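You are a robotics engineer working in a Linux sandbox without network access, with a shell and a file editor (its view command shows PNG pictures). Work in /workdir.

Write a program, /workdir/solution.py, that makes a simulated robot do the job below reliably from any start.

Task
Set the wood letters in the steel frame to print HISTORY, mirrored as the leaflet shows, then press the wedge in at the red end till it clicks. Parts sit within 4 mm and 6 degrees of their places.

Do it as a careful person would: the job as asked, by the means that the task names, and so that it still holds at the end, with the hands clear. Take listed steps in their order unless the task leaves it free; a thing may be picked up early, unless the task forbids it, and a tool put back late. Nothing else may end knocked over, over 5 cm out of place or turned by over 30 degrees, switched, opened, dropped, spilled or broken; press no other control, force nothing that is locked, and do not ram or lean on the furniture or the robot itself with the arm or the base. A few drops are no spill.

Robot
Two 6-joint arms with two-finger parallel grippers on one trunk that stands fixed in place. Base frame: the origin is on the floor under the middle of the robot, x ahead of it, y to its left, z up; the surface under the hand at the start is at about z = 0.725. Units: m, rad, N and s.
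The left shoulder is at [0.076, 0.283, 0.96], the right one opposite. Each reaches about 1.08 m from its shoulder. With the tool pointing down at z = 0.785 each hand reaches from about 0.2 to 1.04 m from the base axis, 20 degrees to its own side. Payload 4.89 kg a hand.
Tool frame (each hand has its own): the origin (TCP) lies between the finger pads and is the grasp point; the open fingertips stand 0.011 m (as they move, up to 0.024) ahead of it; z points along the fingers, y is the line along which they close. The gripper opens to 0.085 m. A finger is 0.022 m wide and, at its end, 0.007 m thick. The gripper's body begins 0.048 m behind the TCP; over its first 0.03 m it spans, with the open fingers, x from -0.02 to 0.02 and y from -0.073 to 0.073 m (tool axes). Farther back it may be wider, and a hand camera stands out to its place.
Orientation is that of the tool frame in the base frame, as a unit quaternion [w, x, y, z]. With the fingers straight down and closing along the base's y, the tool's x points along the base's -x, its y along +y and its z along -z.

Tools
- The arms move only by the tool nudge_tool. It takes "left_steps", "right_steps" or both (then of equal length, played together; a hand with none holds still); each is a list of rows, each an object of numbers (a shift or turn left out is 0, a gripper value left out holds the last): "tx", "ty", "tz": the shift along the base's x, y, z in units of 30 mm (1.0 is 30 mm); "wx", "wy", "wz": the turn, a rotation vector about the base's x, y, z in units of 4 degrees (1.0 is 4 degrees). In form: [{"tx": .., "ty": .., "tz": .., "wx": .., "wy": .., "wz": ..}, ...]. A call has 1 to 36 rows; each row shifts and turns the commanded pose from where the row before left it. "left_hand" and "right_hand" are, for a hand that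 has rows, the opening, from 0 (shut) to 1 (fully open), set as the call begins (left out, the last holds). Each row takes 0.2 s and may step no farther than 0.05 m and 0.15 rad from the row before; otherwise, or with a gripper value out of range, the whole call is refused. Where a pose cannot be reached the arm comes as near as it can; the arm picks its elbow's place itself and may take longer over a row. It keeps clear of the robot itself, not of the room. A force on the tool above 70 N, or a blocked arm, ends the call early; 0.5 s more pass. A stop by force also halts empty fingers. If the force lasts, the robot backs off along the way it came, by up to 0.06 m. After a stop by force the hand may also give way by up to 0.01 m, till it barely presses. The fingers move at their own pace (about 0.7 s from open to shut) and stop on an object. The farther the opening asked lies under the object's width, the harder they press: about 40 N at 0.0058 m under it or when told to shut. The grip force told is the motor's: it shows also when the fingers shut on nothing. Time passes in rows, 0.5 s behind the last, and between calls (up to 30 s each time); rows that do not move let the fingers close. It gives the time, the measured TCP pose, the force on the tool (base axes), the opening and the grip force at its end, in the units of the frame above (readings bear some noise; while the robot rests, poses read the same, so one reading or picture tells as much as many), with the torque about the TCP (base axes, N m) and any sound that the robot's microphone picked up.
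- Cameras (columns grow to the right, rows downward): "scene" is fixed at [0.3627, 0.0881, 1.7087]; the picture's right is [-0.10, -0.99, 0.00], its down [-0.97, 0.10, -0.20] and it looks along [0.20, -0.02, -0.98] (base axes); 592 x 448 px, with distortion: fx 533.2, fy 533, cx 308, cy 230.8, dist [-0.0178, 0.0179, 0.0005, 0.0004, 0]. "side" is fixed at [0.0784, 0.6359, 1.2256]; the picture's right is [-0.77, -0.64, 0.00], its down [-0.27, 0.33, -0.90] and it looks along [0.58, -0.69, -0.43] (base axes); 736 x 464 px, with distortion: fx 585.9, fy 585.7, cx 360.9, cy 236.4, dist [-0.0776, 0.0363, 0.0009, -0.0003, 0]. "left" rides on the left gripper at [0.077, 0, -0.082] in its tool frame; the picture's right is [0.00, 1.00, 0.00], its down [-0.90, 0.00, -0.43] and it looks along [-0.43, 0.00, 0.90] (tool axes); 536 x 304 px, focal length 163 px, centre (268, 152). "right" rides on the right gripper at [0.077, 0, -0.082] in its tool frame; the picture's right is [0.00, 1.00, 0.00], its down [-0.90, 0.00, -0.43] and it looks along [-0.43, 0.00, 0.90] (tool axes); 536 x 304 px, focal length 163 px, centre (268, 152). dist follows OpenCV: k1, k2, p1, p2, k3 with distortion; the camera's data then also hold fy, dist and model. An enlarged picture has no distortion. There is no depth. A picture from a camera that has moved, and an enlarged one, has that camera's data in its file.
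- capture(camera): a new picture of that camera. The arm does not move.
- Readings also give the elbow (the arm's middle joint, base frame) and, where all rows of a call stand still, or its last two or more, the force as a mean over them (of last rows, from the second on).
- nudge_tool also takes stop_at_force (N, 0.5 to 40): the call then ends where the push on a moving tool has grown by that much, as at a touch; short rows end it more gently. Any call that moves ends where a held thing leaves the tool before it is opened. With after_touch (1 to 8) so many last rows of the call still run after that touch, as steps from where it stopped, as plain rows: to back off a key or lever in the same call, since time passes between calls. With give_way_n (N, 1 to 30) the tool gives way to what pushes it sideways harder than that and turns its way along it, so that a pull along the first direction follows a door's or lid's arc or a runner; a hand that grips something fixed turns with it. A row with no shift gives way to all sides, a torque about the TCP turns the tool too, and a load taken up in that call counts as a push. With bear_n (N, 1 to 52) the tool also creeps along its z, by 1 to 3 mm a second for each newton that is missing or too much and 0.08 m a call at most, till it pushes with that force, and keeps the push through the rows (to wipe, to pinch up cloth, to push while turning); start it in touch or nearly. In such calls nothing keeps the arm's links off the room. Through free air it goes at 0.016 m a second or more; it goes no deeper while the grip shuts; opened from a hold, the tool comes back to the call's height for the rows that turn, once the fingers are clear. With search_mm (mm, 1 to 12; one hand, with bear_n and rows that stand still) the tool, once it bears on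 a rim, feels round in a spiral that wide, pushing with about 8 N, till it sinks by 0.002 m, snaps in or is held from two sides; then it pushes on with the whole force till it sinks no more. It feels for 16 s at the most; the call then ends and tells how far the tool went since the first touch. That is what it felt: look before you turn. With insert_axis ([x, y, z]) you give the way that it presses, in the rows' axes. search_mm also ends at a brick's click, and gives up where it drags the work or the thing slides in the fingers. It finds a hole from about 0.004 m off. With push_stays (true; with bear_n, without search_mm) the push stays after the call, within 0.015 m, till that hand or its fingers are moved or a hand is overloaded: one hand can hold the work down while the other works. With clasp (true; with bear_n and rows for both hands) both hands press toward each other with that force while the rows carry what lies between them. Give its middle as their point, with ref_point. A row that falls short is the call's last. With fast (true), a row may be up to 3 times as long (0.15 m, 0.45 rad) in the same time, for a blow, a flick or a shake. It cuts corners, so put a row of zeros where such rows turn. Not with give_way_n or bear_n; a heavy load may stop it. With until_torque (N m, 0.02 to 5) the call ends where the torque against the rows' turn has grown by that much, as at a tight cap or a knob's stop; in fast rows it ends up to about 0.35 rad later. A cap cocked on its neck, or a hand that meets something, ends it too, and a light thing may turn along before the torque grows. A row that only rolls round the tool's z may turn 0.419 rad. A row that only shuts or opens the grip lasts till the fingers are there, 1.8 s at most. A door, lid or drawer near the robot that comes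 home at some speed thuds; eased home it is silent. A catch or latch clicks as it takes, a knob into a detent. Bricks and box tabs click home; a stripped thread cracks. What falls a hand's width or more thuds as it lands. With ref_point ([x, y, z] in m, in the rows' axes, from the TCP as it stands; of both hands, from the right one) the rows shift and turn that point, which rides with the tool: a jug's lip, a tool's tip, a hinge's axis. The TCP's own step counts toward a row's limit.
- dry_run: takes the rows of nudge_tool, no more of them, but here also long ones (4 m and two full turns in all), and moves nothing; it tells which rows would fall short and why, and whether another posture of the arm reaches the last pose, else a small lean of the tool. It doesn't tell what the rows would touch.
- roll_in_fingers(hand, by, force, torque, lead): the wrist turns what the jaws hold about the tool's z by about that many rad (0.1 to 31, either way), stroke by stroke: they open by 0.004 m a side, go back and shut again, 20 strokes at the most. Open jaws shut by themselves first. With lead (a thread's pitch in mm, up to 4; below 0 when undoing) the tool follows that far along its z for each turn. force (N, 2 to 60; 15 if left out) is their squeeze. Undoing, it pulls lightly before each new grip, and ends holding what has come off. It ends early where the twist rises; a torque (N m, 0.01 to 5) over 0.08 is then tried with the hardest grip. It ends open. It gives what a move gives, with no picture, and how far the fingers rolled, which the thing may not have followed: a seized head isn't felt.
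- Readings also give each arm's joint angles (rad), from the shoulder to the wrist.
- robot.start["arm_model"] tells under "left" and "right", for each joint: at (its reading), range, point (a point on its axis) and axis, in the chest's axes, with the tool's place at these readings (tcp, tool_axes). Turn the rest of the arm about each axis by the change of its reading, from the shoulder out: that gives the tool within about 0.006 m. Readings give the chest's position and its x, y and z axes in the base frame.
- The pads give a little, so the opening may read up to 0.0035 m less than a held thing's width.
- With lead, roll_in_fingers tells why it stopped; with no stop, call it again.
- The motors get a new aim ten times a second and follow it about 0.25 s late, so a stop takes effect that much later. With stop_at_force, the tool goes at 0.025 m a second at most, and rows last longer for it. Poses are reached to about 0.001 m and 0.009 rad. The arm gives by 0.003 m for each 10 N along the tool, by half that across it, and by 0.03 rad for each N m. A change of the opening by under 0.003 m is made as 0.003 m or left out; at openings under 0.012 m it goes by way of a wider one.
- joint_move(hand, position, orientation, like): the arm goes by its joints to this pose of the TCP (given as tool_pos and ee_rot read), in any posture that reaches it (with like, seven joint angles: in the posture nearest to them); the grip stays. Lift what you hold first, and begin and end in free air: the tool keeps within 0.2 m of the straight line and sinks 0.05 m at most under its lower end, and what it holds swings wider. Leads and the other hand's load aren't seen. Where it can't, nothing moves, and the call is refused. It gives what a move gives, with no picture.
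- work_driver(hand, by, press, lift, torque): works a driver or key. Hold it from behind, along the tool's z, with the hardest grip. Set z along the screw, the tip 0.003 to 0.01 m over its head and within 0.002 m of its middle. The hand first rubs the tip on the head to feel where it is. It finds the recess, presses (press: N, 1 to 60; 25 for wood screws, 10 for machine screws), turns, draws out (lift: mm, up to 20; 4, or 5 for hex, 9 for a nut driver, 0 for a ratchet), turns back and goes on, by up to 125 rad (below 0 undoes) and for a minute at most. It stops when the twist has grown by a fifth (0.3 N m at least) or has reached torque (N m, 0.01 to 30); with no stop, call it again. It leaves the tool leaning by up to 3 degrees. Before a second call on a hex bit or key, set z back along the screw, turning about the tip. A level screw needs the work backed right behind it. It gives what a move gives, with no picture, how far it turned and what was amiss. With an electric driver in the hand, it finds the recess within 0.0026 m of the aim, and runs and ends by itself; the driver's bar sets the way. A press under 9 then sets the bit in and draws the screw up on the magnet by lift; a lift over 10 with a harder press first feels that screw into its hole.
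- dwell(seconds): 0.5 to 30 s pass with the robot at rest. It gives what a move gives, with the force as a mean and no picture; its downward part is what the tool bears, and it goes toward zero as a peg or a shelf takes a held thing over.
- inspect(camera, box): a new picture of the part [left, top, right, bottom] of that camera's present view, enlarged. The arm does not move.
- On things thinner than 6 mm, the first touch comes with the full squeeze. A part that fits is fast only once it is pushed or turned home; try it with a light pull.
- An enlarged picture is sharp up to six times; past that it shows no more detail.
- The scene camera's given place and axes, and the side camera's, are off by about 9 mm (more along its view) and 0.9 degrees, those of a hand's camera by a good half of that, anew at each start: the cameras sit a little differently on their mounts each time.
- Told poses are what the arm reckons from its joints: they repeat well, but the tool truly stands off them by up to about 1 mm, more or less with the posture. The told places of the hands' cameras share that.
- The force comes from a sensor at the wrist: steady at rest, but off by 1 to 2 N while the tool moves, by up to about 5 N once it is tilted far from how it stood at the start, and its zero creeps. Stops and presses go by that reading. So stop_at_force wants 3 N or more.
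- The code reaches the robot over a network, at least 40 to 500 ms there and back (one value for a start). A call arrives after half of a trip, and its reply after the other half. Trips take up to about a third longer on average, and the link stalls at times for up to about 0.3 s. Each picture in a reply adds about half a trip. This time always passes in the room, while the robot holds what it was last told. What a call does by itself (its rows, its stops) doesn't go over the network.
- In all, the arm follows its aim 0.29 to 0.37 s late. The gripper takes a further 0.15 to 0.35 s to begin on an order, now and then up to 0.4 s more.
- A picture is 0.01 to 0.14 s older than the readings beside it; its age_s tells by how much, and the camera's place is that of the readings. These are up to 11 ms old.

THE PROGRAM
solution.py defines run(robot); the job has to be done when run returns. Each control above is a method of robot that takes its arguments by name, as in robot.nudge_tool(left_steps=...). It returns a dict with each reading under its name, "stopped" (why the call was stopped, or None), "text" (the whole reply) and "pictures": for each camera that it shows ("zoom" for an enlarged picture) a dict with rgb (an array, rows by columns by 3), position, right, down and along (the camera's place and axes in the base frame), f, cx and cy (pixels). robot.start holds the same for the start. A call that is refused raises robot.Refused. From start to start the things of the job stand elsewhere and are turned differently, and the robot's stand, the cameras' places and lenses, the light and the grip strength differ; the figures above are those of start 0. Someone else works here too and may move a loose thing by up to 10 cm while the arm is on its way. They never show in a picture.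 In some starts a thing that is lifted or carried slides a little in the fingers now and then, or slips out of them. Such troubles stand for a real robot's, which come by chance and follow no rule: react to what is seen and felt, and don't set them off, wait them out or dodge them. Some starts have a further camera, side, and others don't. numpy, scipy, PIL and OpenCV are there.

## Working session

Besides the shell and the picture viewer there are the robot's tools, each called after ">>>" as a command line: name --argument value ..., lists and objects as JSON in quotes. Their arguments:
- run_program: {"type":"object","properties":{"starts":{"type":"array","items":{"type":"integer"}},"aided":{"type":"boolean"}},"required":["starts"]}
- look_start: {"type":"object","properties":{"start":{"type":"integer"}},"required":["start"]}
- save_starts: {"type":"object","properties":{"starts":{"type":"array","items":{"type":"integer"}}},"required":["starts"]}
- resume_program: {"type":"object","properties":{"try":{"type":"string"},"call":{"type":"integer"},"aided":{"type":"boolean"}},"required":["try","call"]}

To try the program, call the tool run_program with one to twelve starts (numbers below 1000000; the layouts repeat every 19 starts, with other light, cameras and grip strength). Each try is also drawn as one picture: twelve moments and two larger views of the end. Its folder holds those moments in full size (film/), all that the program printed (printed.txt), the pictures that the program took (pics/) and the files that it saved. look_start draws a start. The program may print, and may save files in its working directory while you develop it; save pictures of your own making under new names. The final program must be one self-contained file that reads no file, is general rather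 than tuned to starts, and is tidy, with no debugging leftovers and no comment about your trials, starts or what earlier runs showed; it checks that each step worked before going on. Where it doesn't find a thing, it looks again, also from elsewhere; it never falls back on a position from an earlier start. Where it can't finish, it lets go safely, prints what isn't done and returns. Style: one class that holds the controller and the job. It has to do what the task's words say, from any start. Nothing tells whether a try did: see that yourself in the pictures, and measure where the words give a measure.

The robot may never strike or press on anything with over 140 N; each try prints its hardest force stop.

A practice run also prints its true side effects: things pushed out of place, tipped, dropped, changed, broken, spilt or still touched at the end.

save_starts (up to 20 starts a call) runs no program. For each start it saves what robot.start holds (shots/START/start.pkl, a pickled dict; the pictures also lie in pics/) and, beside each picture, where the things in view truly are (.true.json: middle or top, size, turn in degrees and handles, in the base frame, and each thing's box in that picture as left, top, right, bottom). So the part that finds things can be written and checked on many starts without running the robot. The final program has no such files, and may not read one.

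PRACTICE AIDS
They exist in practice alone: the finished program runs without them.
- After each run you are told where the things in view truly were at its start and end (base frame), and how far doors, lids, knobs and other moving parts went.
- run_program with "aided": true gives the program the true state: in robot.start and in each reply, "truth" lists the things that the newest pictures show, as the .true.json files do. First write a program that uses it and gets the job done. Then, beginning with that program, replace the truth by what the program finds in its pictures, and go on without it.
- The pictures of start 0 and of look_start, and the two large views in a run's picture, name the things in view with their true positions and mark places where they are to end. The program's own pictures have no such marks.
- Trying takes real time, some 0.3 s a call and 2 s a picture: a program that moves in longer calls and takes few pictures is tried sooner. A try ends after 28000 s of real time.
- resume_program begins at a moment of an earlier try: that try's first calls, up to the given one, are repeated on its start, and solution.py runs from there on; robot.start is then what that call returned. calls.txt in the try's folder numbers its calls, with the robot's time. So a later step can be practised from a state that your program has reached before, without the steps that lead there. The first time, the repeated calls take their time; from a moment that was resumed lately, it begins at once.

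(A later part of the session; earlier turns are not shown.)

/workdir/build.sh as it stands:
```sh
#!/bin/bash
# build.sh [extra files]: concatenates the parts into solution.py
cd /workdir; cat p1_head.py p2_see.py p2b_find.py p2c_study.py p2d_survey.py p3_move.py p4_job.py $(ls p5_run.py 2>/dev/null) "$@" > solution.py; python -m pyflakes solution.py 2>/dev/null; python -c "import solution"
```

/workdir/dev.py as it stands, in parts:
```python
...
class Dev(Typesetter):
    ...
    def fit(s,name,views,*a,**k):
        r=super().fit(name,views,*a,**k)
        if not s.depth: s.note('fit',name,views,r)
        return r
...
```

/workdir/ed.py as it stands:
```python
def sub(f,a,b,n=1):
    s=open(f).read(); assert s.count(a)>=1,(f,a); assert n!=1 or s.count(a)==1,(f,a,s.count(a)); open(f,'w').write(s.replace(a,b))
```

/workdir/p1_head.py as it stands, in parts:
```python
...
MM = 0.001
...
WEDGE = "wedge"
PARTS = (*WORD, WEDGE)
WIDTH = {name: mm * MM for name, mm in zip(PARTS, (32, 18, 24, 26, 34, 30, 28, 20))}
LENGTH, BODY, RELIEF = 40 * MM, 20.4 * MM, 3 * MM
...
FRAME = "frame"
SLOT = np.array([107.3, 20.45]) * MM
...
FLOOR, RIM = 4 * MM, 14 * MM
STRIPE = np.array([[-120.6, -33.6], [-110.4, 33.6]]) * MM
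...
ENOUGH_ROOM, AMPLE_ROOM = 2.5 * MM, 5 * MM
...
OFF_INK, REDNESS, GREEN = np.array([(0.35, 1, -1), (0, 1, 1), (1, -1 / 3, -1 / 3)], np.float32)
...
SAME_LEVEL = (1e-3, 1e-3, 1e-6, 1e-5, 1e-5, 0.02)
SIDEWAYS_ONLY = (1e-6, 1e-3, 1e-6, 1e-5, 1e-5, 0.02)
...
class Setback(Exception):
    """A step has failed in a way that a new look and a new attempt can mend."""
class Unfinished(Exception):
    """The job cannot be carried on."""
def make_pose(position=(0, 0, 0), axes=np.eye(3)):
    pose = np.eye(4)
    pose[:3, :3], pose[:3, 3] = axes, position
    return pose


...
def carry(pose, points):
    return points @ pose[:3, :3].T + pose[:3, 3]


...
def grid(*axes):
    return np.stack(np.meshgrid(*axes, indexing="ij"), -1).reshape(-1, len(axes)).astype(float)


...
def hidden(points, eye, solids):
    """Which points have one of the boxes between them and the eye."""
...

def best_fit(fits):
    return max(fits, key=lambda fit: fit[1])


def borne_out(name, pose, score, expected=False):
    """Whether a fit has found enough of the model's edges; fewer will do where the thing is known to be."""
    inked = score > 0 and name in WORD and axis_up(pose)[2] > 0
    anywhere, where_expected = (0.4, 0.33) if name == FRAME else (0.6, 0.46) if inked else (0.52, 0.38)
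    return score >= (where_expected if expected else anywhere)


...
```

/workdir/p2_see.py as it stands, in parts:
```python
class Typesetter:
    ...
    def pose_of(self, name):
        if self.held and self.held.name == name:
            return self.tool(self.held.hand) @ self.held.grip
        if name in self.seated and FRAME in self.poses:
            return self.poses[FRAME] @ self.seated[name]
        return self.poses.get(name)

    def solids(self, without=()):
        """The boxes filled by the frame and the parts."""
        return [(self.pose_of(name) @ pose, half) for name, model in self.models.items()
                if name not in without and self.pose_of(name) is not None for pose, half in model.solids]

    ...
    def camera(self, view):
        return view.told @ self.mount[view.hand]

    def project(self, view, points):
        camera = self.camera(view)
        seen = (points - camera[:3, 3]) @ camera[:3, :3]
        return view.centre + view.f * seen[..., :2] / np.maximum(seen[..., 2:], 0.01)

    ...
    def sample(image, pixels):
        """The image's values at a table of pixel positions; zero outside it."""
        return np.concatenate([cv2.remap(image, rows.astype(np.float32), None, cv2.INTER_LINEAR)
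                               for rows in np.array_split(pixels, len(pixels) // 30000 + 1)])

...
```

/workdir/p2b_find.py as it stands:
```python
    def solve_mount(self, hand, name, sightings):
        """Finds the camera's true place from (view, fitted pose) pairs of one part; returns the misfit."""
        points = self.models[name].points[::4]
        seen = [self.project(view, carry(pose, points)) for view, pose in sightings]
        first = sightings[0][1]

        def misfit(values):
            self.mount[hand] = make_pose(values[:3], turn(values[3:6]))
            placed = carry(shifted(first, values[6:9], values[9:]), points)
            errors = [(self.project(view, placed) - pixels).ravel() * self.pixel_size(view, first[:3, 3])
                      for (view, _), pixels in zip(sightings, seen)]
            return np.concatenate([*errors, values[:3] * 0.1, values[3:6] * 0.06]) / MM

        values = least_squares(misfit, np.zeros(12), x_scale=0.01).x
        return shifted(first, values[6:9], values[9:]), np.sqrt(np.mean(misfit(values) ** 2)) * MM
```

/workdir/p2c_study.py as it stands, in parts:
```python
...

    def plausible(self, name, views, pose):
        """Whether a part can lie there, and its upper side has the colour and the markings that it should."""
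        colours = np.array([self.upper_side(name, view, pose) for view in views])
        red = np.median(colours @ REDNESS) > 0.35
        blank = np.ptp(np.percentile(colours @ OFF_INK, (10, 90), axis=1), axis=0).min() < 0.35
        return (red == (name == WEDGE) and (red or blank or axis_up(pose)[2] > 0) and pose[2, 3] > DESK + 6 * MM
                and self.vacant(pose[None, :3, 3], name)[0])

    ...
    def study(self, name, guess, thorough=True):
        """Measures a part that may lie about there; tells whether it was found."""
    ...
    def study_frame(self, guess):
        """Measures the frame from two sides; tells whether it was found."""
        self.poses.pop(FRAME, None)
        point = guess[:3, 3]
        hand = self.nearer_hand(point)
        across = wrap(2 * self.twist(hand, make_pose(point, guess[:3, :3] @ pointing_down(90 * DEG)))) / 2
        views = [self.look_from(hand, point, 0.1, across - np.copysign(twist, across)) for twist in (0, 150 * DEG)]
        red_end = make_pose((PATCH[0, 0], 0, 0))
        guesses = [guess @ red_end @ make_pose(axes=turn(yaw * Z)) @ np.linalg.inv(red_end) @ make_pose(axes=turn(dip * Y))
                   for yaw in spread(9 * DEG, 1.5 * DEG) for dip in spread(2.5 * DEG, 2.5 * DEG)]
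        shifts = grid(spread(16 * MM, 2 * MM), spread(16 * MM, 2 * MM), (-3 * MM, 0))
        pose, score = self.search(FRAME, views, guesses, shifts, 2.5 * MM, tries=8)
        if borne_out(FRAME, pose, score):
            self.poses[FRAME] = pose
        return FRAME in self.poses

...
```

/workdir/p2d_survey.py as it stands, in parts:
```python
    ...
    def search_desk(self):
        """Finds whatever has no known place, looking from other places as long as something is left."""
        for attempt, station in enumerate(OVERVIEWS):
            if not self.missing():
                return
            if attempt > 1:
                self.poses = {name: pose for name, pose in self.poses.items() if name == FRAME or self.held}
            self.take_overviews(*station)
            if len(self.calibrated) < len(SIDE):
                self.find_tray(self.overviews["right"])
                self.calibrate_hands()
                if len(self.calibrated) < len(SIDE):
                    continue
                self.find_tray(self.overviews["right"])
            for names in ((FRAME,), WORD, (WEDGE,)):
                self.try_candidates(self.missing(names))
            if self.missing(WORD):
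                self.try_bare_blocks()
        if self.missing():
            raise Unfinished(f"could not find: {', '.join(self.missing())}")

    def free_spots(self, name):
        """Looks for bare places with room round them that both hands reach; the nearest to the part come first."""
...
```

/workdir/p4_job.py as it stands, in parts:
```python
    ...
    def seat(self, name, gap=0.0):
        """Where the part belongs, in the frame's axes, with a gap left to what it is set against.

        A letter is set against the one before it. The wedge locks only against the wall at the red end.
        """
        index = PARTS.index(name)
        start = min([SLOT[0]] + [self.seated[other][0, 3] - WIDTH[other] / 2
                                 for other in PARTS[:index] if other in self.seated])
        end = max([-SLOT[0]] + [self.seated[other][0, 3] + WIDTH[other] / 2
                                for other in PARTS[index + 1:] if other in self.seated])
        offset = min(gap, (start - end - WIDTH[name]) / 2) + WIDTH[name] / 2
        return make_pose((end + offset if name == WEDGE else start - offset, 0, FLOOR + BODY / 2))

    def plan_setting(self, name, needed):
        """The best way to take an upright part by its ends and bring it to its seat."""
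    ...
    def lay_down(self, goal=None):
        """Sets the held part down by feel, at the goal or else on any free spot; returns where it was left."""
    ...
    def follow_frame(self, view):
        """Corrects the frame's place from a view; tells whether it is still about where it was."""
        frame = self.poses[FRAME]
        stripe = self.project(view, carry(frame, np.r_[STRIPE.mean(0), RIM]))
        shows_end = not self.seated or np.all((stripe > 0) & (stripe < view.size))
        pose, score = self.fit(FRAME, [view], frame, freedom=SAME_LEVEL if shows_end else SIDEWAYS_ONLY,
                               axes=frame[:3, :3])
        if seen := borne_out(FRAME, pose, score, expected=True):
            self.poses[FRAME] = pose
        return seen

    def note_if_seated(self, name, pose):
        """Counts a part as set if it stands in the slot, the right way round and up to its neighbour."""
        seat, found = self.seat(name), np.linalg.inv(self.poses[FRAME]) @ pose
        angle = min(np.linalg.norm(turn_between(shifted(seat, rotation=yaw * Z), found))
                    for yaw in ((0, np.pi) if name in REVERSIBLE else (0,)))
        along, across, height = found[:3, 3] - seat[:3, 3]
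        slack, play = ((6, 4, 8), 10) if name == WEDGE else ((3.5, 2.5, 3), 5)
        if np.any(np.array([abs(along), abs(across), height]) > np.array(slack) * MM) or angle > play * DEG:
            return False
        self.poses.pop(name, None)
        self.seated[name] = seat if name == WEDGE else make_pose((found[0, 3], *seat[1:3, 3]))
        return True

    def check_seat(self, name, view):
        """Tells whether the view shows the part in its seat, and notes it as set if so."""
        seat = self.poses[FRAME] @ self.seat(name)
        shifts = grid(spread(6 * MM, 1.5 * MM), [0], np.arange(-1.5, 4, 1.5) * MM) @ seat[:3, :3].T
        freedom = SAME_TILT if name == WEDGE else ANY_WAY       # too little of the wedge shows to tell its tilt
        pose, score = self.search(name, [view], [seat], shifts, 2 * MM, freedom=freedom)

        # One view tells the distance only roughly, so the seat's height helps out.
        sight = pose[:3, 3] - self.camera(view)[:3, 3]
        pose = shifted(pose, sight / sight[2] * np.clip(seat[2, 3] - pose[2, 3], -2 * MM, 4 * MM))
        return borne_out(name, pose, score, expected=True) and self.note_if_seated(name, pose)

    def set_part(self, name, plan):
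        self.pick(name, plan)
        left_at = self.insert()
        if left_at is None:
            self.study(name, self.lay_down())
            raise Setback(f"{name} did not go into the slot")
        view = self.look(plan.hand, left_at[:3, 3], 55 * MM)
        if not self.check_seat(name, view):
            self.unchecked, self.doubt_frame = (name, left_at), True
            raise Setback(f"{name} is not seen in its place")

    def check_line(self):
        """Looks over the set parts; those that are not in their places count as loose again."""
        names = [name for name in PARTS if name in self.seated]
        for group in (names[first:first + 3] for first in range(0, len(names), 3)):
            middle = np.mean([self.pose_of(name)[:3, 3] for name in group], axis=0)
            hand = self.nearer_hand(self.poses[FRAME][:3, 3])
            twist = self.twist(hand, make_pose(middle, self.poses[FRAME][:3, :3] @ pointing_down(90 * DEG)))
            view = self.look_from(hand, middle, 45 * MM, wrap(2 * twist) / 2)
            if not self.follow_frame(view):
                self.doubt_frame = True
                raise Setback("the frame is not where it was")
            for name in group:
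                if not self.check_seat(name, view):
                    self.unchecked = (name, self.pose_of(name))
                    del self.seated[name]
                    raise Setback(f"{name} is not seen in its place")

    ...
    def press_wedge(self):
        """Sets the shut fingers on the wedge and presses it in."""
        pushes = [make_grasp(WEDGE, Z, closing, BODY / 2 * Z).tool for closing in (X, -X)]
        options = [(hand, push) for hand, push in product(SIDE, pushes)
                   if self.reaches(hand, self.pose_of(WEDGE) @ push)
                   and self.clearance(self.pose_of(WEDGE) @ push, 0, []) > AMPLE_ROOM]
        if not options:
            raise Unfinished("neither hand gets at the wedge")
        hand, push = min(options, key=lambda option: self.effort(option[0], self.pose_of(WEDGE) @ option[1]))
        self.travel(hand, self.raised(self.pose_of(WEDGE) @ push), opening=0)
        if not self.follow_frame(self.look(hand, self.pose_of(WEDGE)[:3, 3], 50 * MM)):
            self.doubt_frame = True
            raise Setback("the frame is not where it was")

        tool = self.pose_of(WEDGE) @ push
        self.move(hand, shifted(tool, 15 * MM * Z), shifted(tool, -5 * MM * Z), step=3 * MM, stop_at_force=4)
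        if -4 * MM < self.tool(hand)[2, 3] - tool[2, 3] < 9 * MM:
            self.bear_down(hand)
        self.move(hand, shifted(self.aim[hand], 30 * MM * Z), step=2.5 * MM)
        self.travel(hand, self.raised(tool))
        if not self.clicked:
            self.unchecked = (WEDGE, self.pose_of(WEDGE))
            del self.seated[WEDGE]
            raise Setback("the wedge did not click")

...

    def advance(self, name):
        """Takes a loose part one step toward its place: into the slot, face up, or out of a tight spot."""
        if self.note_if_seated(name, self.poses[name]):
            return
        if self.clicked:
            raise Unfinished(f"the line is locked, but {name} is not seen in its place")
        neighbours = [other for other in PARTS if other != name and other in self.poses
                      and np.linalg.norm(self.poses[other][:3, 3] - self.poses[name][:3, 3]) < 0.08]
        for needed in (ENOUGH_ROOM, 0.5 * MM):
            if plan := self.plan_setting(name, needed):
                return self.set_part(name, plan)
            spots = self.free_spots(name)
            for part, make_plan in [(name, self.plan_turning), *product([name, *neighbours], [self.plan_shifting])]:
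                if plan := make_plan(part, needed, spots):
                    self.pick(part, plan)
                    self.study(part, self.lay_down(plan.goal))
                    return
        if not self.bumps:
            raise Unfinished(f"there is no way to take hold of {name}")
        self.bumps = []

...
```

View /tmp/a.png

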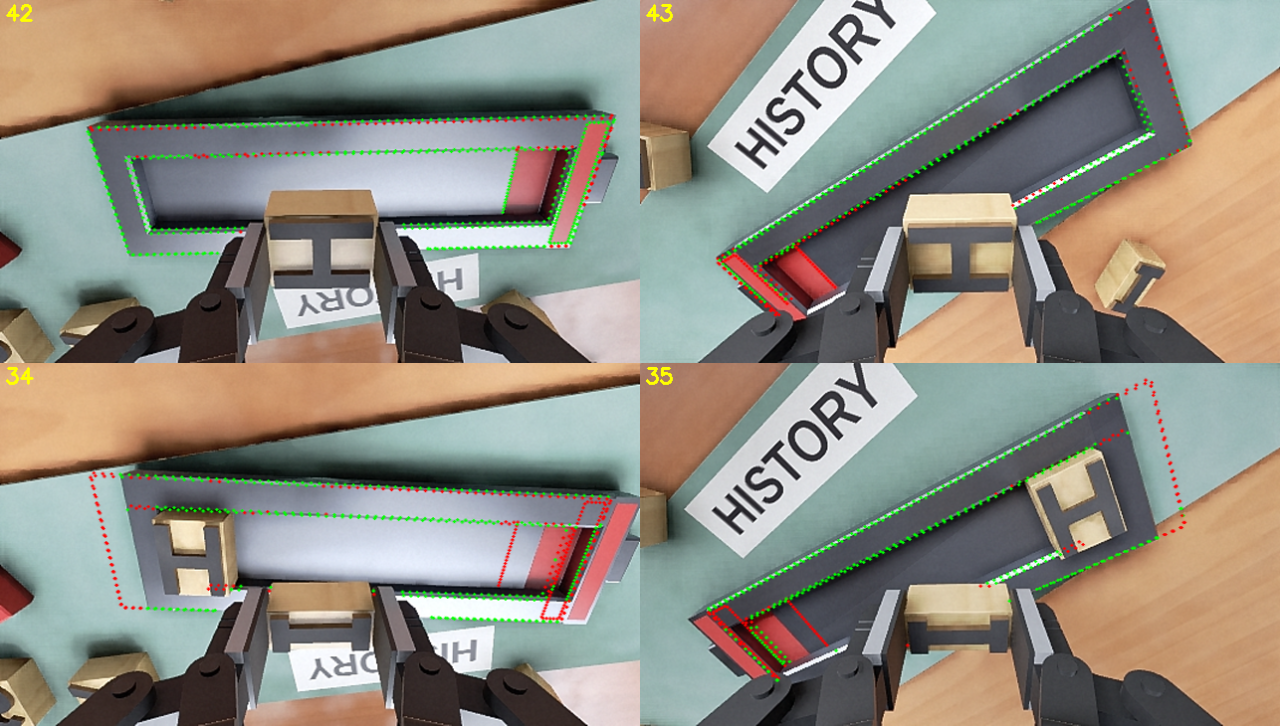

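```bash
cd /workdir; cat > /tmp/e.py <<'E'
from ed import sub
sub('p2c_study.py','''    def plausible(self, name, views, pose):
        """Whether a part can lie there, and its upper side has the colour and the markings that it should."""
''','''    def stripe_seen(self, view, frame):
        """For each visible place across the frame's stripe, whether it is redder there than on the rail beside it."""
        points = carry(frame, grid((-118 * MM, -113 * MM, -105 * MM), np.array([-31, -27, 27, 31]) * MM, [RIM]))
        pixels = self.project(view, points)
        visible = np.all((pixels > 0) & (pixels < view.size - 1), 1)
        visible &= ~hidden(points, self.camera(view)[:3, 3], view.fingers + self.solids((FRAME,)))
        *stripe, rail = (self.sample(view.colour, pixels[None])[0] @ REDNESS).reshape(3, -1)
        return (np.min(stripe, 0) - rail > 0.15)[visible.reshape(3, -1).all(0)].tolist()

    def plausible(self, name, views, pose):
        """Whether a thing can lie there, and its upper side has the colour and the markings that it should."""
        if name == FRAME:
            return mostly([red for view in views for red in self.stripe_seen(view, pose)])
''')
sub('p2c_study.py','shifts, 2.5 * MM, tries=8)','shifts, 2.5 * MM, tries=8, wary=True)')
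sub('p1_head.py','''def best_fit(fits):''','''def mostly(findings):
    return 2 * sum(findings) > len(findings)


def best_fit(fits):''')
sub('p4_job.py','''        frame = self.poses[FRAME]
        stripe = self.project(view, carry(frame, np.r_[STRIPE.mean(0), RIM]))
        shows_end = not self.seated or np.all((stripe > 0) & (stripe < view.size))
        pose, score = self.fit(FRAME, [view], frame, freedom=SAME_LEVEL if shows_end else SIDEWAYS_ONLY,
                               axes=frame[:3, :3])
        if seen := borne_out(FRAME, pose, score, expected=True):
''','''        frame = self.poses[FRAME]
        shows_end = not self.seated or self.stripe_seen(view, frame)
        pose, score = self.fit(FRAME, [view], frame, freedom=SAME_LEVEL if shows_end else SIDEWAYS_ONLY,
                               axes=frame[:3, :3])
        stripe = self.stripe_seen(view, pose)
        if seen := borne_out(FRAME, pose, score, expected=True) and (len(stripe) < 3 or mostly(stripe)):
''')
sub('p4_job.py','''            self.study(name, self.lay_down())
            raise Setback(f"{name} did not go into the slot")''','''            self.study(name, self.lay_down())
            self.doubt_frame = True
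            raise Setback(f"{name} did not go into the slot")''')
sub('p4_job.py','else ((3.5, 2.5, 3), 5)','else ((3.5, 2.5, 3), 8)')
sub('p2d_survey.py','''            if attempt > 1:
                self.poses = {name: pose for name, pose in self.poses.items() if name == FRAME or self.held}
''','''            if attempt > 1 and not self.held:
                self.poses = {}
''')
E
python /tmp/e.py && ./build.sh dev.py fault2.py
```

```text
(no output)
```

```bash
cd /workdir; cat > /tmp/e.py <<'E'
from ed import sub
sub('p4_job.py','''        index = PARTS.index(name)
        start = min([SLOT[0]] + [self.seated[other][0, 3] - WIDTH[other] / 2
                                 for other in PARTS[:index] if other in self.seated])
        end = max([-SLOT[0]] + [self.seated[other][0, 3] + WIDTH[other] / 2
                                for other in PARTS[index + 1:] if other in self.seated])
        offset = min(gap, (start - end - WIDTH[name]) / 2) + WIDTH[name] / 2
        return make_pose((end + offset if name == WEDGE else start - offset, 0, FLOOR + BODY / 2))
''','''        start = min([SLOT[0]] + [self.seated[other][0, 3] - WIDTH[other] / 2
                                 for other in PARTS[:PARTS.index(name)] if other in self.seated])
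        offset = min(gap, (start + SLOT[0] - WIDTH[name]) / 2) + WIDTH[name] / 2
        return make_pose((offset - SLOT[0] if name == WEDGE else start - offset, 0, FLOOR + BODY / 2))
''')
sub('p4_job.py','''    def advance(self, name):
        """Takes a loose part one step toward its place: into the slot, face up, or out of a tight spot."""
        if self.note_if_seated(name, self.poses[name]):
            return
        if self.clicked:
            raise Unfinished(f"the line is locked, but {name} is not seen in its place")
        neighbours = [other for other in PARTS if other != name and other in self.poses
                      and np.linalg.norm(self.poses[other][:3, 3] - self.poses[name][:3, 3]) < 0.08]
        for needed in (ENOUGH_ROOM, 0.5 * MM):
            if plan := self.plan_setting(name, needed):
                return self.set_part(name, plan)
            spots = self.free_spots(name)
            for part, make_plan in [(name, self.plan_turning), *product([name, *neighbours], [self.plan_shifting])]:
''','''    def in_the_way(self, name):
        """Of the later parts that lie in the slot already, the one nearest to the red end."""
        inverse = np.linalg.inv(self.poses[FRAME])
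        places = {other: (inverse @ self.pose_of(other))[:2, 3] for other in PARTS[PARTS.index(name) + 1:]}
        return min((other for other, place in places.items() if np.all(np.abs(place) < SLOT)),
                   key=lambda other: places[other][0], default=None)

    def advance(self, name):
        """Takes a loose part one step toward its place: into the slot, face up, or out of a tight spot."""
        if self.note_if_seated(name, self.poses[name]):
            return
        if self.clicked:
            raise Unfinished(f"the line is locked, but {name} is not seen in its place")
        blocker = self.in_the_way(name)
        if blocker in self.seated:
            return self.unseat(blocker)
        crowd = [other for other in PARTS if other != name and other in self.poses
                 and np.linalg.norm(self.poses[other][:3, 3] - self.poses[name][:3, 3]) < 0.08]
        moves = [(blocker, self.plan_shifting)] if blocker else [
            (name, self.plan_turning), *product([name, *crowd], [self.plan_shifting])]
        for needed in (ENOUGH_ROOM, 0.5 * MM):
            if not blocker and (plan := self.plan_setting(name, needed)):
                return self.set_part(name, plan)
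            spots = self.free_spots(blocker or name)
            for part, make_plan in moves:
''')
sub('p4_job.py','''            raise Unfinished(f"there is no way to take hold of {name}")''','''            raise Unfinished(f"there is no way to take hold of {blocker or name}")''')
sub('p4_job.py','''                    self.unchecked = (name, self.pose_of(name))
                    del self.seated[name]
                    raise''','''                    self.unseat(name)
                    raise''')
sub('p4_job.py','''            self.unchecked = (WEDGE, self.pose_of(WEDGE))
            del self.seated[WEDGE]
''','''            self.unseat(WEDGE)
''')
sub('p4_job.py','''    def check_seat(self, name, view):''','''    def unseat(self, name):
        """Counts a set part as loose again; it will be looked for where it was."""
        self.unchecked = (name, self.pose_of(name))
        del self.seated[name]

    def check_seat(self, name, view):''')
E
python /tmp/e.py; cat >> fault2.py <<'E'
E
cat > fault3.py <<'E'

class Faulty(Dev):
    bad=None; done=False
    def set_part(s,name,plan):
        if name==s.bad: s.bad=None
        super().set_part(name,plan)
        if name=='T' and not s.done: s.done=True; s.bad='I'; s.doubt_frame=True; print('SUM pretend I is off')
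    def note_if_seated(s,name,pose):
        return name!=s.bad and super().note_if_seated(name,pose)
Dev=Faulty
E
./build.sh dev.py fault2.py
```

```text
(no output)
```

>>> run_program --starts '[41,45]' --aided true

```text
start 41: the program ran to its end; ended at 771 s after 326 calls; force stops 0; side effects: none; picture: runs/022_start41/film.png
truly, at the start (base frame, m): steel type frame middle [0.539, -0.004, 0.738], turned -101.0 degrees; wood letter h middle [0.52, 0.18, 0.743], turned -84.0 degrees; wood letter i middle [0.518, -0.18, 0.743], turned -90.0 degrees; wood letter s middle [0.6, -0.25, 0.743], turned -95.0 degrees; wood letter t middle [0.657, 0.08, 0.741], turned 126.0 degrees; wood letter o middle [0.643, 0.291, 0.741], turned -39.0 degrees; wood letter r middle [0.546, 0.238, 0.743], turned -133.0 degrees; wood letter y middle [0.602, -0.182, 0.743], turned 180.0 degrees; red locking wedge middle [0.524, -0.225, 0.741], turned -69.0 degrees; blue folder middle [0.865, -0.439, 0.986], turned -89.0 degrees; pocket diary middle [0.696, 0.376, 0.733], turned -94.0 degrees; stack of papers middle [0.865, -0.436, 0.973], turned -90.0 degrees; disc player play key middle [0.881, 0.235, 0.765], slid to -0.0 (shut 0.0, open 0.002); black folder middle [0.867, -0.434, 0.96], turned -90.0 degrees; stack of papers middle [0.865, -0.436, 0.947], turned -91.0 degrees; black folder middle [0.865, -0.435, 0.933], turned -91.0 degrees
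truly, at the end (base frame, m): steel type frame middle [0.539, -0.004, 0.738], turned -101.0 degrees; wood letter h middle [0.52, -0.102, 0.747], turned -101.0 degrees; wood letter i middle [0.525, -0.077, 0.747], turned 79.0 degrees; wood letter s middle [0.528, -0.057, 0.747], turned 79.0 degrees; wood letter t middle [0.533, -0.032, 0.747], turned -101.0 degrees; wood letter o middle [0.539, -0.003, 0.747], turned -101.0 degrees; wood letter r middle [0.545, 0.029, 0.747], turned -101.0 degrees; wood letter y middle [0.55, 0.057, 0.747], turned -101.0 degrees; red locking wedge middle [0.556, 0.083, 0.745], turned 79.0 degrees; in tray middle [0.57, -0.462, 0.747], turned -90.0 degrees; computer mouse middle [0.415, 0.745, 0.746], turned -40.0 degrees; mouse mat middle [0.4, 0.735, 0.726], turned -58.0 degrees; pocket diary middle [0.696, 0.376, 0.733], turned -94.0 degrees
truly, parts that move: disc player play key slides from 0 (shut) to 2 (open) mm: -0 at the start, -0 to -0 on the way, -0 at the end; disc player lid turns from 0 (shut) to 75 (open) degrees: -0 at the start, -0 to -0 on the way, -0 at the end; radio aerial turns from 0 (shut) to 115 (open) degrees: -0 at the start, -0 to -0 on the way, -0 at the end; radio volume dial turns from 0 (shut) to 240 (open) degrees: 0 at the start, 0 to 0 on the way, 0 at the end
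SUM {np.str_('T'): 'before', np.str_('R'): 'after', np.str_('I'): 'after', 'press': 'x'}
SUM JOLT I after 0.013 0.007 -3
Trying again: the frame or the letters in it are not where they were.
SUM JOLT Tbefore 0.002 -0.006 1
Trying again: the frame or the letters in it are not where they were.
SUM JOLT R after -0.029 -0.005 -2
Trying again: the frame or the letters in it are not where they were.
SUM JOLT press 0.006 -0.014 3
Trying again: the frame is not where it was.
HISTORY is set and the wedge has clicked home.
SUM cpu 173

start 45: the program ran to its end; ended at 518 s after 290 calls; force stops 0; side effects: none; picture: runs/022_start45/film.png
truly, at the start (base frame, m): steel type frame middle [0.518, 0.017, 0.738], turned -139.0 degrees; wood letter h middle [0.517, 0.196, 0.743], turned 177.0 degrees; wood letter i middle [0.539, -0.211, 0.743], turned 87.0 degrees; wood letter s middle [0.6, -0.25, 0.743], turned -95.0 degrees; wood letter t middle [0.68, 0.168, 0.737], turned 179.0 degrees; wood letter o middle [0.632, 0.269, 0.743], turned -81.0 degrees; wood letter r middle [0.518, 0.247, 0.743], turned 90.0 degrees; wood letter y middle [0.602, -0.182, 0.743], turned 180.0 degrees; red locking wedge middle [0.536, -0.255, 0.741], turned -19.0 degrees; blue folder middle [0.865, -0.439, 0.986], turned -89.0 degrees; stack of papers middle [0.865, -0.436, 0.973], turned -90.0 degrees; black folder middle [0.867, -0.434, 0.96], turned -90.0 degrees; stack of papers middle [0.865, -0.436, 0.947], turned -91.0 degrees; black folder middle [0.865, -0.435, 0.933], turned -91.0 degrees; stack of papers middle [0.863, -0.437, 0.885], turned -90.0 degrees; stack of papers middle [0.866, -0.438, 0.875], turned -91.0 degrees
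truly, at the end (base frame, m): steel type frame middle [0.518, 0.016, 0.738], turned -139.0 degrees; wood letter h middle [0.443, -0.049, 0.747], turned -139.0 degrees; wood letter i middle [0.462, -0.033, 0.747], turned 41.0 degrees; wood letter s middle [0.478, -0.019, 0.747], turned -139.0 degrees; wood letter t middle [0.496, -0.002, 0.747], turned -139.0 degrees; wood letter o middle [0.519, 0.018, 0.747], turned -139.0 degrees; wood letter r middle [0.543, 0.039, 0.747], turned -139.0 degrees; wood letter y middle [0.564, 0.058, 0.747], turned -139.0 degrees; red locking wedge middle [0.584, 0.075, 0.745], turned 42.0 degrees; in tray middle [0.57, -0.462, 0.747], turned -90.0 degrees; mouse mat middle [0.4, 0.735, 0.726], turned -58.0 degrees; pocket diary middle [0.718, 0.405, 0.733], turned -81.0 degrees
truly, parts that move: disc player play key slides from 0 (shut) to 2 (open) mm: -0 at the start, -0 to -0 on the way, -0 at the end; disc player lid turns from 0 (shut) to 75 (open) degrees: -0 at the start, -0 to -0 on the way, -0 at the end; radio power switch slides from 0 (shut) to 14 (open) mm: 0 at the start, 0 to 0 on the way, 0 at the end
SUM {np.str_('H'): 'before', np.str_('Y'): 'after', np.str_('I'): 'after', 'press': 'x'}
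SUM JOLT Hbefore -0.015 0.003 0
Trying again: the frame or the letters in it are not where they were.
SUM JOLT I after -0.006 -0.029 4
Trying again: the frame or the letters in it are not where they were.
SUM JOLT Y after 0.053 -0.028 6
Trying again: the frame or the letters in it are not where they were.
SUM JOLT press -0.006 -0.002 1
HISTORY is set and the wedge has clicked home.
SUM cpu 45
```

```bash
cd /workdir; ./build.sh dev.py fault3.py
```

```text
(no output)
```

>>> run_program --starts '[20,24]' --aided true

```text
start 20: the program ran to its end; ended at 1400 s after 636 calls; force stops 0; side effects: none; picture: runs/023_start20/film.png
truly, at the start (base frame, m): steel type frame middle [0.552, 0.05, 0.738], turned -90.0 degrees; wood letter h middle [0.52, 0.23, 0.743], turned -84.0 degrees; wood letter i middle [0.548, -0.156, 0.743], turned 89.0 degrees; wood letter s middle [0.6, -0.2, 0.743], turned -95.0 degrees; wood letter t middle [0.628, 0.139, 0.743], turned -144.0 degrees; wood letter o middle [0.633, 0.328, 0.743], turned 43.0 degrees; wood letter r middle [0.544, 0.287, 0.743], turned 2.0 degrees; wood letter y middle [0.602, -0.132, 0.743], turned 180.0 degrees; red locking wedge middle [0.504, -0.185, 0.741], turned 175.0 degrees; stack of papers middle [0.865, -0.386, 0.973], turned -90.0 degrees; blue folder middle [0.865, -0.389, 0.986], turned -89.0 degrees; black folder middle [0.867, -0.384, 0.96], turned -90.0 degrees; stack of papers middle [0.865, -0.386, 0.947], turned -91.0 degrees; black folder middle [0.865, -0.385, 0.933], turned -91.0 degrees; stack of papers middle [0.863, -0.387, 0.885], turned -90.0 degrees; stack of papers middle [0.866, -0.388, 0.875], turned -91.0 degrees
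truly, at the end (base frame, m): steel type frame middle [0.565, 0.049, 0.738], turned -85.0 degrees; wood letter h middle [0.57, -0.05, 0.752], turned -85.0 degrees; wood letter i middle [0.571, -0.024, 0.747], turned -85.0 degrees; wood letter s middle [0.42, -0.09, 0.737], turned 150.0 degrees; wood letter t middle [0.58, -0.151, 0.743], turned -30.0 degrees; wood letter o middle [0.419, 0.0, 0.737], turned -30.0 degrees; wood letter r middle [0.419, 0.091, 0.737], turned -30.0 degrees; wood letter y middle [0.56, 0.241, 0.743], turned 0.0 degrees; red locking wedge middle [0.504, -0.185, 0.741], turned 175.0 degrees; in tray middle [0.57, -0.412, 0.747], turned -90.0 degrees; pocket diary middle [0.676, 0.47, 0.733], turned -90.0 degrees; mouse mat middle [0.4, 0.785, 0.726], turned -58.0 degrees
truly, parts that move: disc player play key slides from 0 (shut) to 2 (open) mm: -0 at the start, -0 to -0 on the way, -0 at the end; disc player lid turns from 0 (shut) to 75 (open) degrees: -0 at the start, -0 to -0 on the way, -0 at the end
Trying again: S did not go into the slot.
Trying again: S did not go into the slot.
Trying again: S slipped out of the fingers.
SUM pretend I is off
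Trying again: I is not seen in its place.
Trying again: I did not go into the slot.
Trying again: S slipped out of the fingers.
Trying again: the frame or the letters in it are not where they were.
Trying again: S slipped out of the fingers.
Trying again: R slipped out of the fingers.
Trying again: H is not seen in its place.
Stopped: there is no way to take hold of I. Not done: H is not set, I is not set, S is not set, T is not set, O is not set, R is not set, Y is not set, wedge is not set, the wedge is not locked.
SUM cpu 209

start 24: the program ran to its end; ended at 620 s after 312 calls; force stops 0; side effects: none; picture: runs/023_start24/film.png
truly, at the start (base frame, m): steel type frame middle [0.552, -0.05, 0.738], turned -90.0 degrees; wood letter h middle [0.467, 0.083, 0.741], turned 119.0 degrees; wood letter i middle [0.501, -0.24, 0.743], turned -52.0 degrees; wood letter s middle [0.6, -0.3, 0.743], turned -95.0 degrees; wood letter t middle [0.644, 0.139, 0.743], turned 16.0 degrees; wood letter o middle [0.6, 0.196, 0.743], turned 0.0 degrees; wood letter r middle [0.498, 0.178, 0.743], turned 48.0 degrees; wood letter y middle [0.602, -0.232, 0.743], turned 180.0 degrees; red locking wedge middle [0.502, -0.306, 0.741], turned 158.0 degrees; blue folder middle [0.865, -0.489, 0.986], turned -89.0 degrees; stack of papers middle [0.865, -0.486, 0.973], turned -90.0 degrees; black folder middle [0.867, -0.484, 0.96], turned -90.0 degrees; stack of papers middle [0.865, -0.486, 0.947], turned -91.0 degrees; black folder middle [0.865, -0.485, 0.933], turned -91.0 degrees; stack of papers middle [0.863, -0.487, 0.885], turned -90.0 degrees; stack of papers middle [0.866, -0.488, 0.875], turned -91.0 degrees
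truly, at the end (base frame, m): steel type frame middle [0.552, -0.05, 0.738], turned -90.0 degrees; wood letter h middle [0.552, -0.15, 0.747], turned 90.0 degrees; wood letter i middle [0.552, -0.125, 0.747], turned 90.0 degrees; wood letter s middle [0.552, -0.104, 0.747], turned -90.0 degrees; wood letter t middle [0.552, -0.078, 0.747], turned -90.0 degrees; wood letter o middle [0.552, -0.048, 0.747], turned 90.0 degrees; wood letter r middle [0.552, -0.016, 0.747], turned -90.0 degrees; wood letter y middle [0.553, 0.013, 0.747], turned -90.0 degrees; red locking wedge middle [0.552, 0.039, 0.745], turned 90.0 degrees; in tray middle [0.57, -0.512, 0.747], turned -90.0 degrees; computer mouse middle [0.415, 0.695, 0.746], turned -40.0 degrees; mouse mat middle [0.4, 0.685, 0.726], turned -58.0 degrees; pocket diary middle [0.7, 0.31, 0.733], turned -71.0 degrees
truly, parts that move: disc player play key slides from 0 (shut) to 2 (open) mm: -0 at the start, -0 to -0 on the way, -0 at the end; disc player lid turns from 0 (shut) to 75 (open) degrees: -0 at the start, -0 to -0 on the way, -0 at the end
SUM pretend I is off
Trying again: I is not seen in its place.
Trying again: the fingers did not get hold of T.
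HISTORY is set and the wedge has clicked home.
SUM cpu 122
```

```bash
cd /workdir; grep -n "Trying\|PICK\|SUM\|mount" runs/023_start20/log.txt | cut -c1-150
```

```text
23:    mount right [-2.6  4.  -2.4] [0.8  0.16 0.45] misfit 0.17
41:    mount left [-1.9 -0.1 -0.8] [0.65 0.37 0.08] misfit 0.154
67:PICK H left merit 4.1 opening 54 width 40 
92:PICK I right merit 1.7 opening 46 width 40 
113:PICK S right merit 4.0 opening 54 width 40 
175:Trying again: S did not go into the slot.
186:PICK S right merit 4.1 opening 54 width 40 
249:Trying again: S did not go into the slot.
260:PICK S right merit 4.1 opening 54 width 40 
269:Trying again: S slipped out of the fingers.
272:PICK S right merit 2.8 opening 50 width 40 
332:PICK T left merit 3.9 opening 54 width 40 
353:SUM pretend I is off
363:Trying again: I is not seen in its place.
372:PICK T left merit -2.0 opening 54 width 40 [420.   30.  741.2] yaw -30.0 up [0. 0. 1.]
389:PICK S left merit -1.2 opening 54 width 40 [420.  -60.  741.2] yaw -30.0 up [0. 0. 1.]
405:PICK I right merit -1.3 opening 54 width 40 [ 420.  -150.   741.2] yaw -150.0 up [0. 0. 1.]
418:PICK I right merit 4.3 opening 54 width 40 
480:Trying again: I did not go into the slot.
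489:PICK I right merit 4.3 opening 54 width 40 
510:PICK S right merit 4.2 opening 54 width 40 
558:Trying again: S slipped out of the fingers.
585:PICK S right merit 2.5 opening 34 width 24 [360.  -60.  741.2] yaw -90.0 up [0. 0. 1.]
600:PICK S right merit 4.2 opening 54 width 40 
613:Trying again: the frame or the letters in it are not where they were.
618:Trying again: S slipped out of the fingers.
638:PICK S left merit 0.5 opening 50 width 40 
658:PICK T left merit 4.1 opening 54 width 40 
678:PICK O left merit 4.0 opening 54 width 40 
698:PICK R left merit 4.2 opening 54 width 40 
706:Trying again: R slipped out of the fingers.
725:PICK R left merit 4.0 opening 54 width 40 
745:PICK Y right merit 4.0 opening 54 width 40 
771:Trying again: H is not seen in its place.
780:PICK Y left merit -1.6 opening 54 width 40 [560.  240.  741.2] yaw 0.0 up [0. 0. 1.]
797:PICK R left merit -1.9 opening 54 width 40 [420.   90.  741.2] yaw -30.0 up [0. 0. 1.]
813:PICK O left merit -1.1 opening 54 width 40 [420.    0.  741.2] yaw -30.0 up [0. 0. 1.]
832:PICK T left merit -3.1 opening 54 width 40 [ 580.  -150.   741.2] yaw -30.0 up [0. 0. 1.]
852:PICK S left merit -3.3 opening 54 width 40 [420.  -90.  741.2] yaw -30.0 up [0. 0. 1.]
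873:SUM cpu 209
```

```bash
cd /workdir; sed -n 92,176p runs/023_start20/log.txt | cut -c1-170
```

```text
PICK I right merit 1.7 opening 46 width 40 
  #81 t=177 l x15 {} -> [399.1, 479.3, 950.2] F[-0.2, -0.4, -0.7] w46.8 
  #82 t=180 r x13 {'right_hand': 0.541} -> [549.1, -150.8, 814.2] F[0.1, -0.8, 0.2] w46.3 
    fit I v[32] 0.85 [ 547.7 -155.9  739.4] yaw 88.9 up [0.005 0.01  1.   ]
    fit I v[24, 32] 0.81 [ 547.9 -156.2  740.2] yaw 88.9 up [0.004 0.01  1.   ]
  #84 t=184 r x12 {'stop_at_force': 8} -> [549.3, -151.8, 763.8] F[0.3, 0.1, 0.6] w46.3 
  #85 t=186 r x1 {'right_hand': 0.0} -> [549.1, -151.8, 763.7] F[0.1, -0.3, 0.3] w40.1 
  #86 t=188 r x4 {} -> [548.5, -152.1, 814.8] F[0.6, 0.0, -0.6] w40.1 
  #87 t=189 r x4 {} -> [553.2, -14.7, 814.8] F[-0.1, -0.3, 0.6] w40.1 
    search(0.1s) I v[33] 0.58 [553.9 -18.5 790.7] yaw -90.0 up [ 0.001 -0.003  1.   ]
    grip change [-0.1 -0.7  0.3] [ 0.   0.2 -0. ]
    fit frame v[33] 0.54 [552.4  41.7 730.3] yaw -89.8 up [ 0.001 -0.002  1.   ]
    search(0.0s) H v[33] 0.75 [552.6 -50.1 743.1] yaw -90.0 up [0.05  0.006 0.999]
    seat H True [ 0.6 -0.1 -1.5] [ 0.5 -2.8 -0.2]
  #89 t=191 r x1 {} -> [552.4, -20.2, 800.8] F[0.1, 0.2, 1.0] w40.1 
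  #90 t=193 r x8 {'stop_at_force': 14} -> [552.5, -19.8, 769.2] F[0.4, -0.3, 0.8] w40.1 
  #91 t=195 r x3 {'stop_at_force': 8} -> [552.5, -20.6, 769.7] F[0.4, 6.3, -0.3] w40.1 
  #92 t=197 r x1 {'right_hand': 0.553} -> [552.6, -20.5, 769.8] F[0.4, 0.5, 0.8] w46.8 
  #93 t=198 r x4 {} -> [552.1, -22.8, 814.7] F[0.3, 0.0, -0.5] w46.8 
    search(0.0s) I v[34] 0.70 [552.4 -23.2 743.2] yaw -90.2 up [-0.044 -0.023  0.999]
    seat I True [-2.3 -0.2 -1.4] [-1.2  2.6 -0.4]
PICK S right merit 4.0 opening 54 width 40 
  #95 t=201 r x5 {'right_hand': 0.635} -> [601.0, -203.2, 814.7] F[0.0, 0.7, 0.2] w53.5 
    fit S v[35] 0.85 [ 599.5 -199.3  738.9] yaw 85.7 up [0.003 0.027 1.   ]
    fit S v[9, 10, 35] 0.79 [ 599.7 -200.2  740.4] yaw 85.5 up [0.001 0.016 1.   ]
  #97 t=205 r x12 {'stop_at_force': 8} -> [600.0, -201.8, 763.9] F[0.7, 0.1, 0.5] w53.5 
  #98 t=207 r x1 {'right_hand': 0.0} -> [599.9, -201.9, 764.0] F[0.4, 0.4, 1.0] w40.1 
  #99 t=208 r x4 {} -> [599.6, -201.9, 815.1] F[0.0, -0.6, -0.6] w40.1 
  #100 t=214 r x22 {} -> [553.6, -55.9, 814.7] F[0.8, -0.3, 0.1] w40.1 
    search(0.2s) S v[36] 0.72 [553.  -58.8 790.1] yaw -89.9 up [-0.033 -0.006  0.999]
    grip change [-1.9 -0.4  0.8] [-0.   1.9  0. ]
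    fit frame v[36] 0.51 [552.6  41.7 730.3] yaw -90.0 up [ 0.001 -0.002  1.   ]
    search(0.1s) I v[36] 0.77 [552.7 -24.4 743.3] yaw -90.0 up [-0.024  0.023  0.999]
    seat I True [-1.1  0.  -1.2] [ 1.5  1.4 -0.1]
  #102 t=216 r x4 {} -> [553.9, 3.0, 801.4] F[0.1, -0.2, 0.2] w40.1 
  #103 t=219 r x8 {'stop_at_force': 14} -> [553.0, 2.8, 777.1] F[0.0, 0.3, 1.1] w40.1 stopped in row 8 (right hand): the force on the tool changed by as much as was asked
  #104 t=220 r x3 {} -> [553.7, -57.3, 815.0] F[0.1, -0.1, -0.3] w40.1 
    search(0.1s) S v[37] 0.72 [553.4 -60.9 790.4] yaw -90.2 up [ 0.007 -0.006  1.   ]
    grip change [0.3 0.3 0.2] [-0.  -0.2  0. ]
    fit frame v[37] 0.48 [552.7  41.7 730.3] yaw -90.0 up [ 0.001 -0.002  1.   ]
    search(0.0s) I v[37] 0.78 [552.3 -23.4 743.9] yaw -90.2 up [-0.089 -0.008  0.996]
    seat I True [-2.1 -0.4 -0.7] [-0.3  5.2 -0.2]
  #106 t=222 r x4 {} -> [553.4, 4.4, 801.5] F[-0.4, -0.8, 0.4] w40.1 
  #107 t=225 r x8 {'stop_at_force': 14} -> [552.7, 4.3, 776.4] F[-0.3, -0.4, 1.1] w40.1 stopped in row 8 (right hand): the force on the tool changed by as much as was ask
  #108 t=227 r x3 {} -> [553.5, -55.6, 815.0] F[0.5, 0.3, 0.1] w40.1 
    search(0.1s) S v[38] 0.71 [553.4 -59.1 790.4] yaw -89.7 up [ 0.001 -0.001  1.   ]
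    grip change [-0.2  0.  -0.1] [-0.  -0.2  0. ]
    fit frame v[38] 0.51 [552.9  41.7 730.3] yaw -90.0 up [ 0.001 -0.002  1.   ]
    search(0.0s) I v[38] 0.76 [552.9 -24.5 743.4] yaw -89.8 up [-0.012  0.019  1.   ]
    seat I True [-1.  -0.1 -1.2] [1.2 0.7 0.2]
  #110 t=229 r x4 {} -> [553.3, 3.4, 801.0] F[0.1, -0.5, 0.2] w40.1 
  #111 t=231 r x8 {'stop_at_force': 14} -> [552.8, 3.3, 776.4] F[-0.3, 0.4, 0.3] w40.1 stopped in row 8 (right hand): the force on the tool changed by as much as was aske
  #112 t=233 r x3 {} -> [553.9, -57.5, 814.7] F[0.1, 0.7, 0.1] w40.1 
    search(0.1s) S v[39] 0.71 [553.3 -60.7 790.2] yaw -89.7 up [-0.001 -0.003  1.   ]
    grip change [ 0.4 -0.5 -0.1] [-0.   0.4  0. ]
    fit frame v[39] 0.50 [552.9  41.7 730.3] yaw -90.1 up [ 0.001 -0.002  1.   ]
    search(0.0s) I v[39] 0.75 [552.9 -24.2 743.1] yaw -90.1 up [-0.027  0.029  0.999]
    seat I True [-1.3  0.  -1.5] [ 1.8  1.6 -0. ]
  #114 t=235 r x4 {} -> [553.2, 3.8, 801.0] F[0.4, 0.2, 0.2] w40.1 
  #115 t=238 r x8 {'stop_at_force': 14} -> [552.9, 3.8, 775.9] F[0.5, 0.5, 1.1] w40.1 stopped in row 8 (right hand): the force on the tool changed by as much as was asked
  #116 t=239 r x3 {} -> [553.7, -56.6, 815.1] F[0.0, 0.2, 0.1] w40.1 
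    search(0.1s) S v[40] 0.71 [553.1 -60.2 790.5] yaw -90.2 up [ 0.    -0.004  1.   ]
    grip change [-0.3  0.1  0. ] [-0. -0.  0.]
    fit frame v[40] 0.48 [552.9  41.7 730.3] yaw -90.1 up [ 0.001 -0.002  1.   ]
    search(0.0s) I v[40] 0.76 [552.7 -24.1 743.3] yaw -89.6 up [-0.038  0.024  0.999]
    seat I True [-1.3 -0.2 -1.3] [1.5 2.2 0.5]
  #118 t=241 r x4 {} -> [554.1, 5.2, 801.1] F[0.8, 0.4, 0.3] w40.1 
  #119 t=244 r x8 {'stop_at_force': 14} -> [552.9, 5.1, 776.7] F[0.0, 0.0, 0.4] w40.1 stopped in row 8 (right hand): the force on the tool changed by as much as was asked
  #120 t=246 r x3 {} -> [553.8, -56.9, 814.7] F[0.3, 0.1, 0.2] w40.1 
    search(0.1s) S v[41] 0.70 [553.2 -60.8 790.2] yaw -90.2 up [ 0.011 -0.003  1.   ]
    grip change [-0.1  0.  -0. ] [-0.  -0.2  0. ]
    fit frame v[41] 0.49 [552.9  41.7 730.3] yaw -90.0 up [ 0.001 -0.002  1.   ]
    search(0.0s) I v[41] 0.76 [552.9 -24.1 743.2] yaw -89.8 up [-0.035  0.024  0.999]
    seat I True [-1.4 -0.  -1.4] [1.5 2.1 0.2]
  #122 t=248 r x4 {} -> [553.6, 5.1, 800.8] F[0.2, -0.3, 0.4] w40.1 
  #123 t=250 r x8 {'stop_at_force': 14} -> [553.1, 5.2, 776.6] F[-0.2, -0.6, 0.9] w40.1 stopped in row 8 (right hand): the force on the tool changed by as much as was ask
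  #124 t=254 r x12 {} -> [530.8, -29.8, 1009.9] F[0.7, -0.2, -0.5] w40.1 
  #126 t=257 r x7 {} -> [416.4, -2.2, 785.4] F[0.9, 0.2, 0.5] w40.1 
  #127 t=260 r x15 {'stop_at_force': 4} -> [416.9, -2.2, 757.9] F[0.4, 0.1, 0.5] w40.1 stopped in row 14 (right hand): the force on the tool changed by as much as was ask
  #128 t=262 r x1 {'right_hand': 0.612} -> [416.8, -2.2, 757.9] F[-0.2, 0.3, 0.3] w51.6 
  #129 t=263 r x4 {} -> [415.3, -3.0, 815.1] F[0.1, -0.1, -0.4] w51.6 
  #130 t=265 r x1 {'right_hand': 1.0} -> [420.9, -0.9, 814.9] F[-0.2, -0.1, -0.1] w85.2 
    search(0.3s) S v[43] 0.83 [ 4.192e+02 -4.000e-01  7.330e+02] yaw 30.5 up [0.003 0.013 1.   ]
Trying again: S did not go into the slot.
  #132 t=270 r x13 {} -> [399.6, -480.7, 950.0] F[0.3, 0.1, 0.0] w85.2 
```

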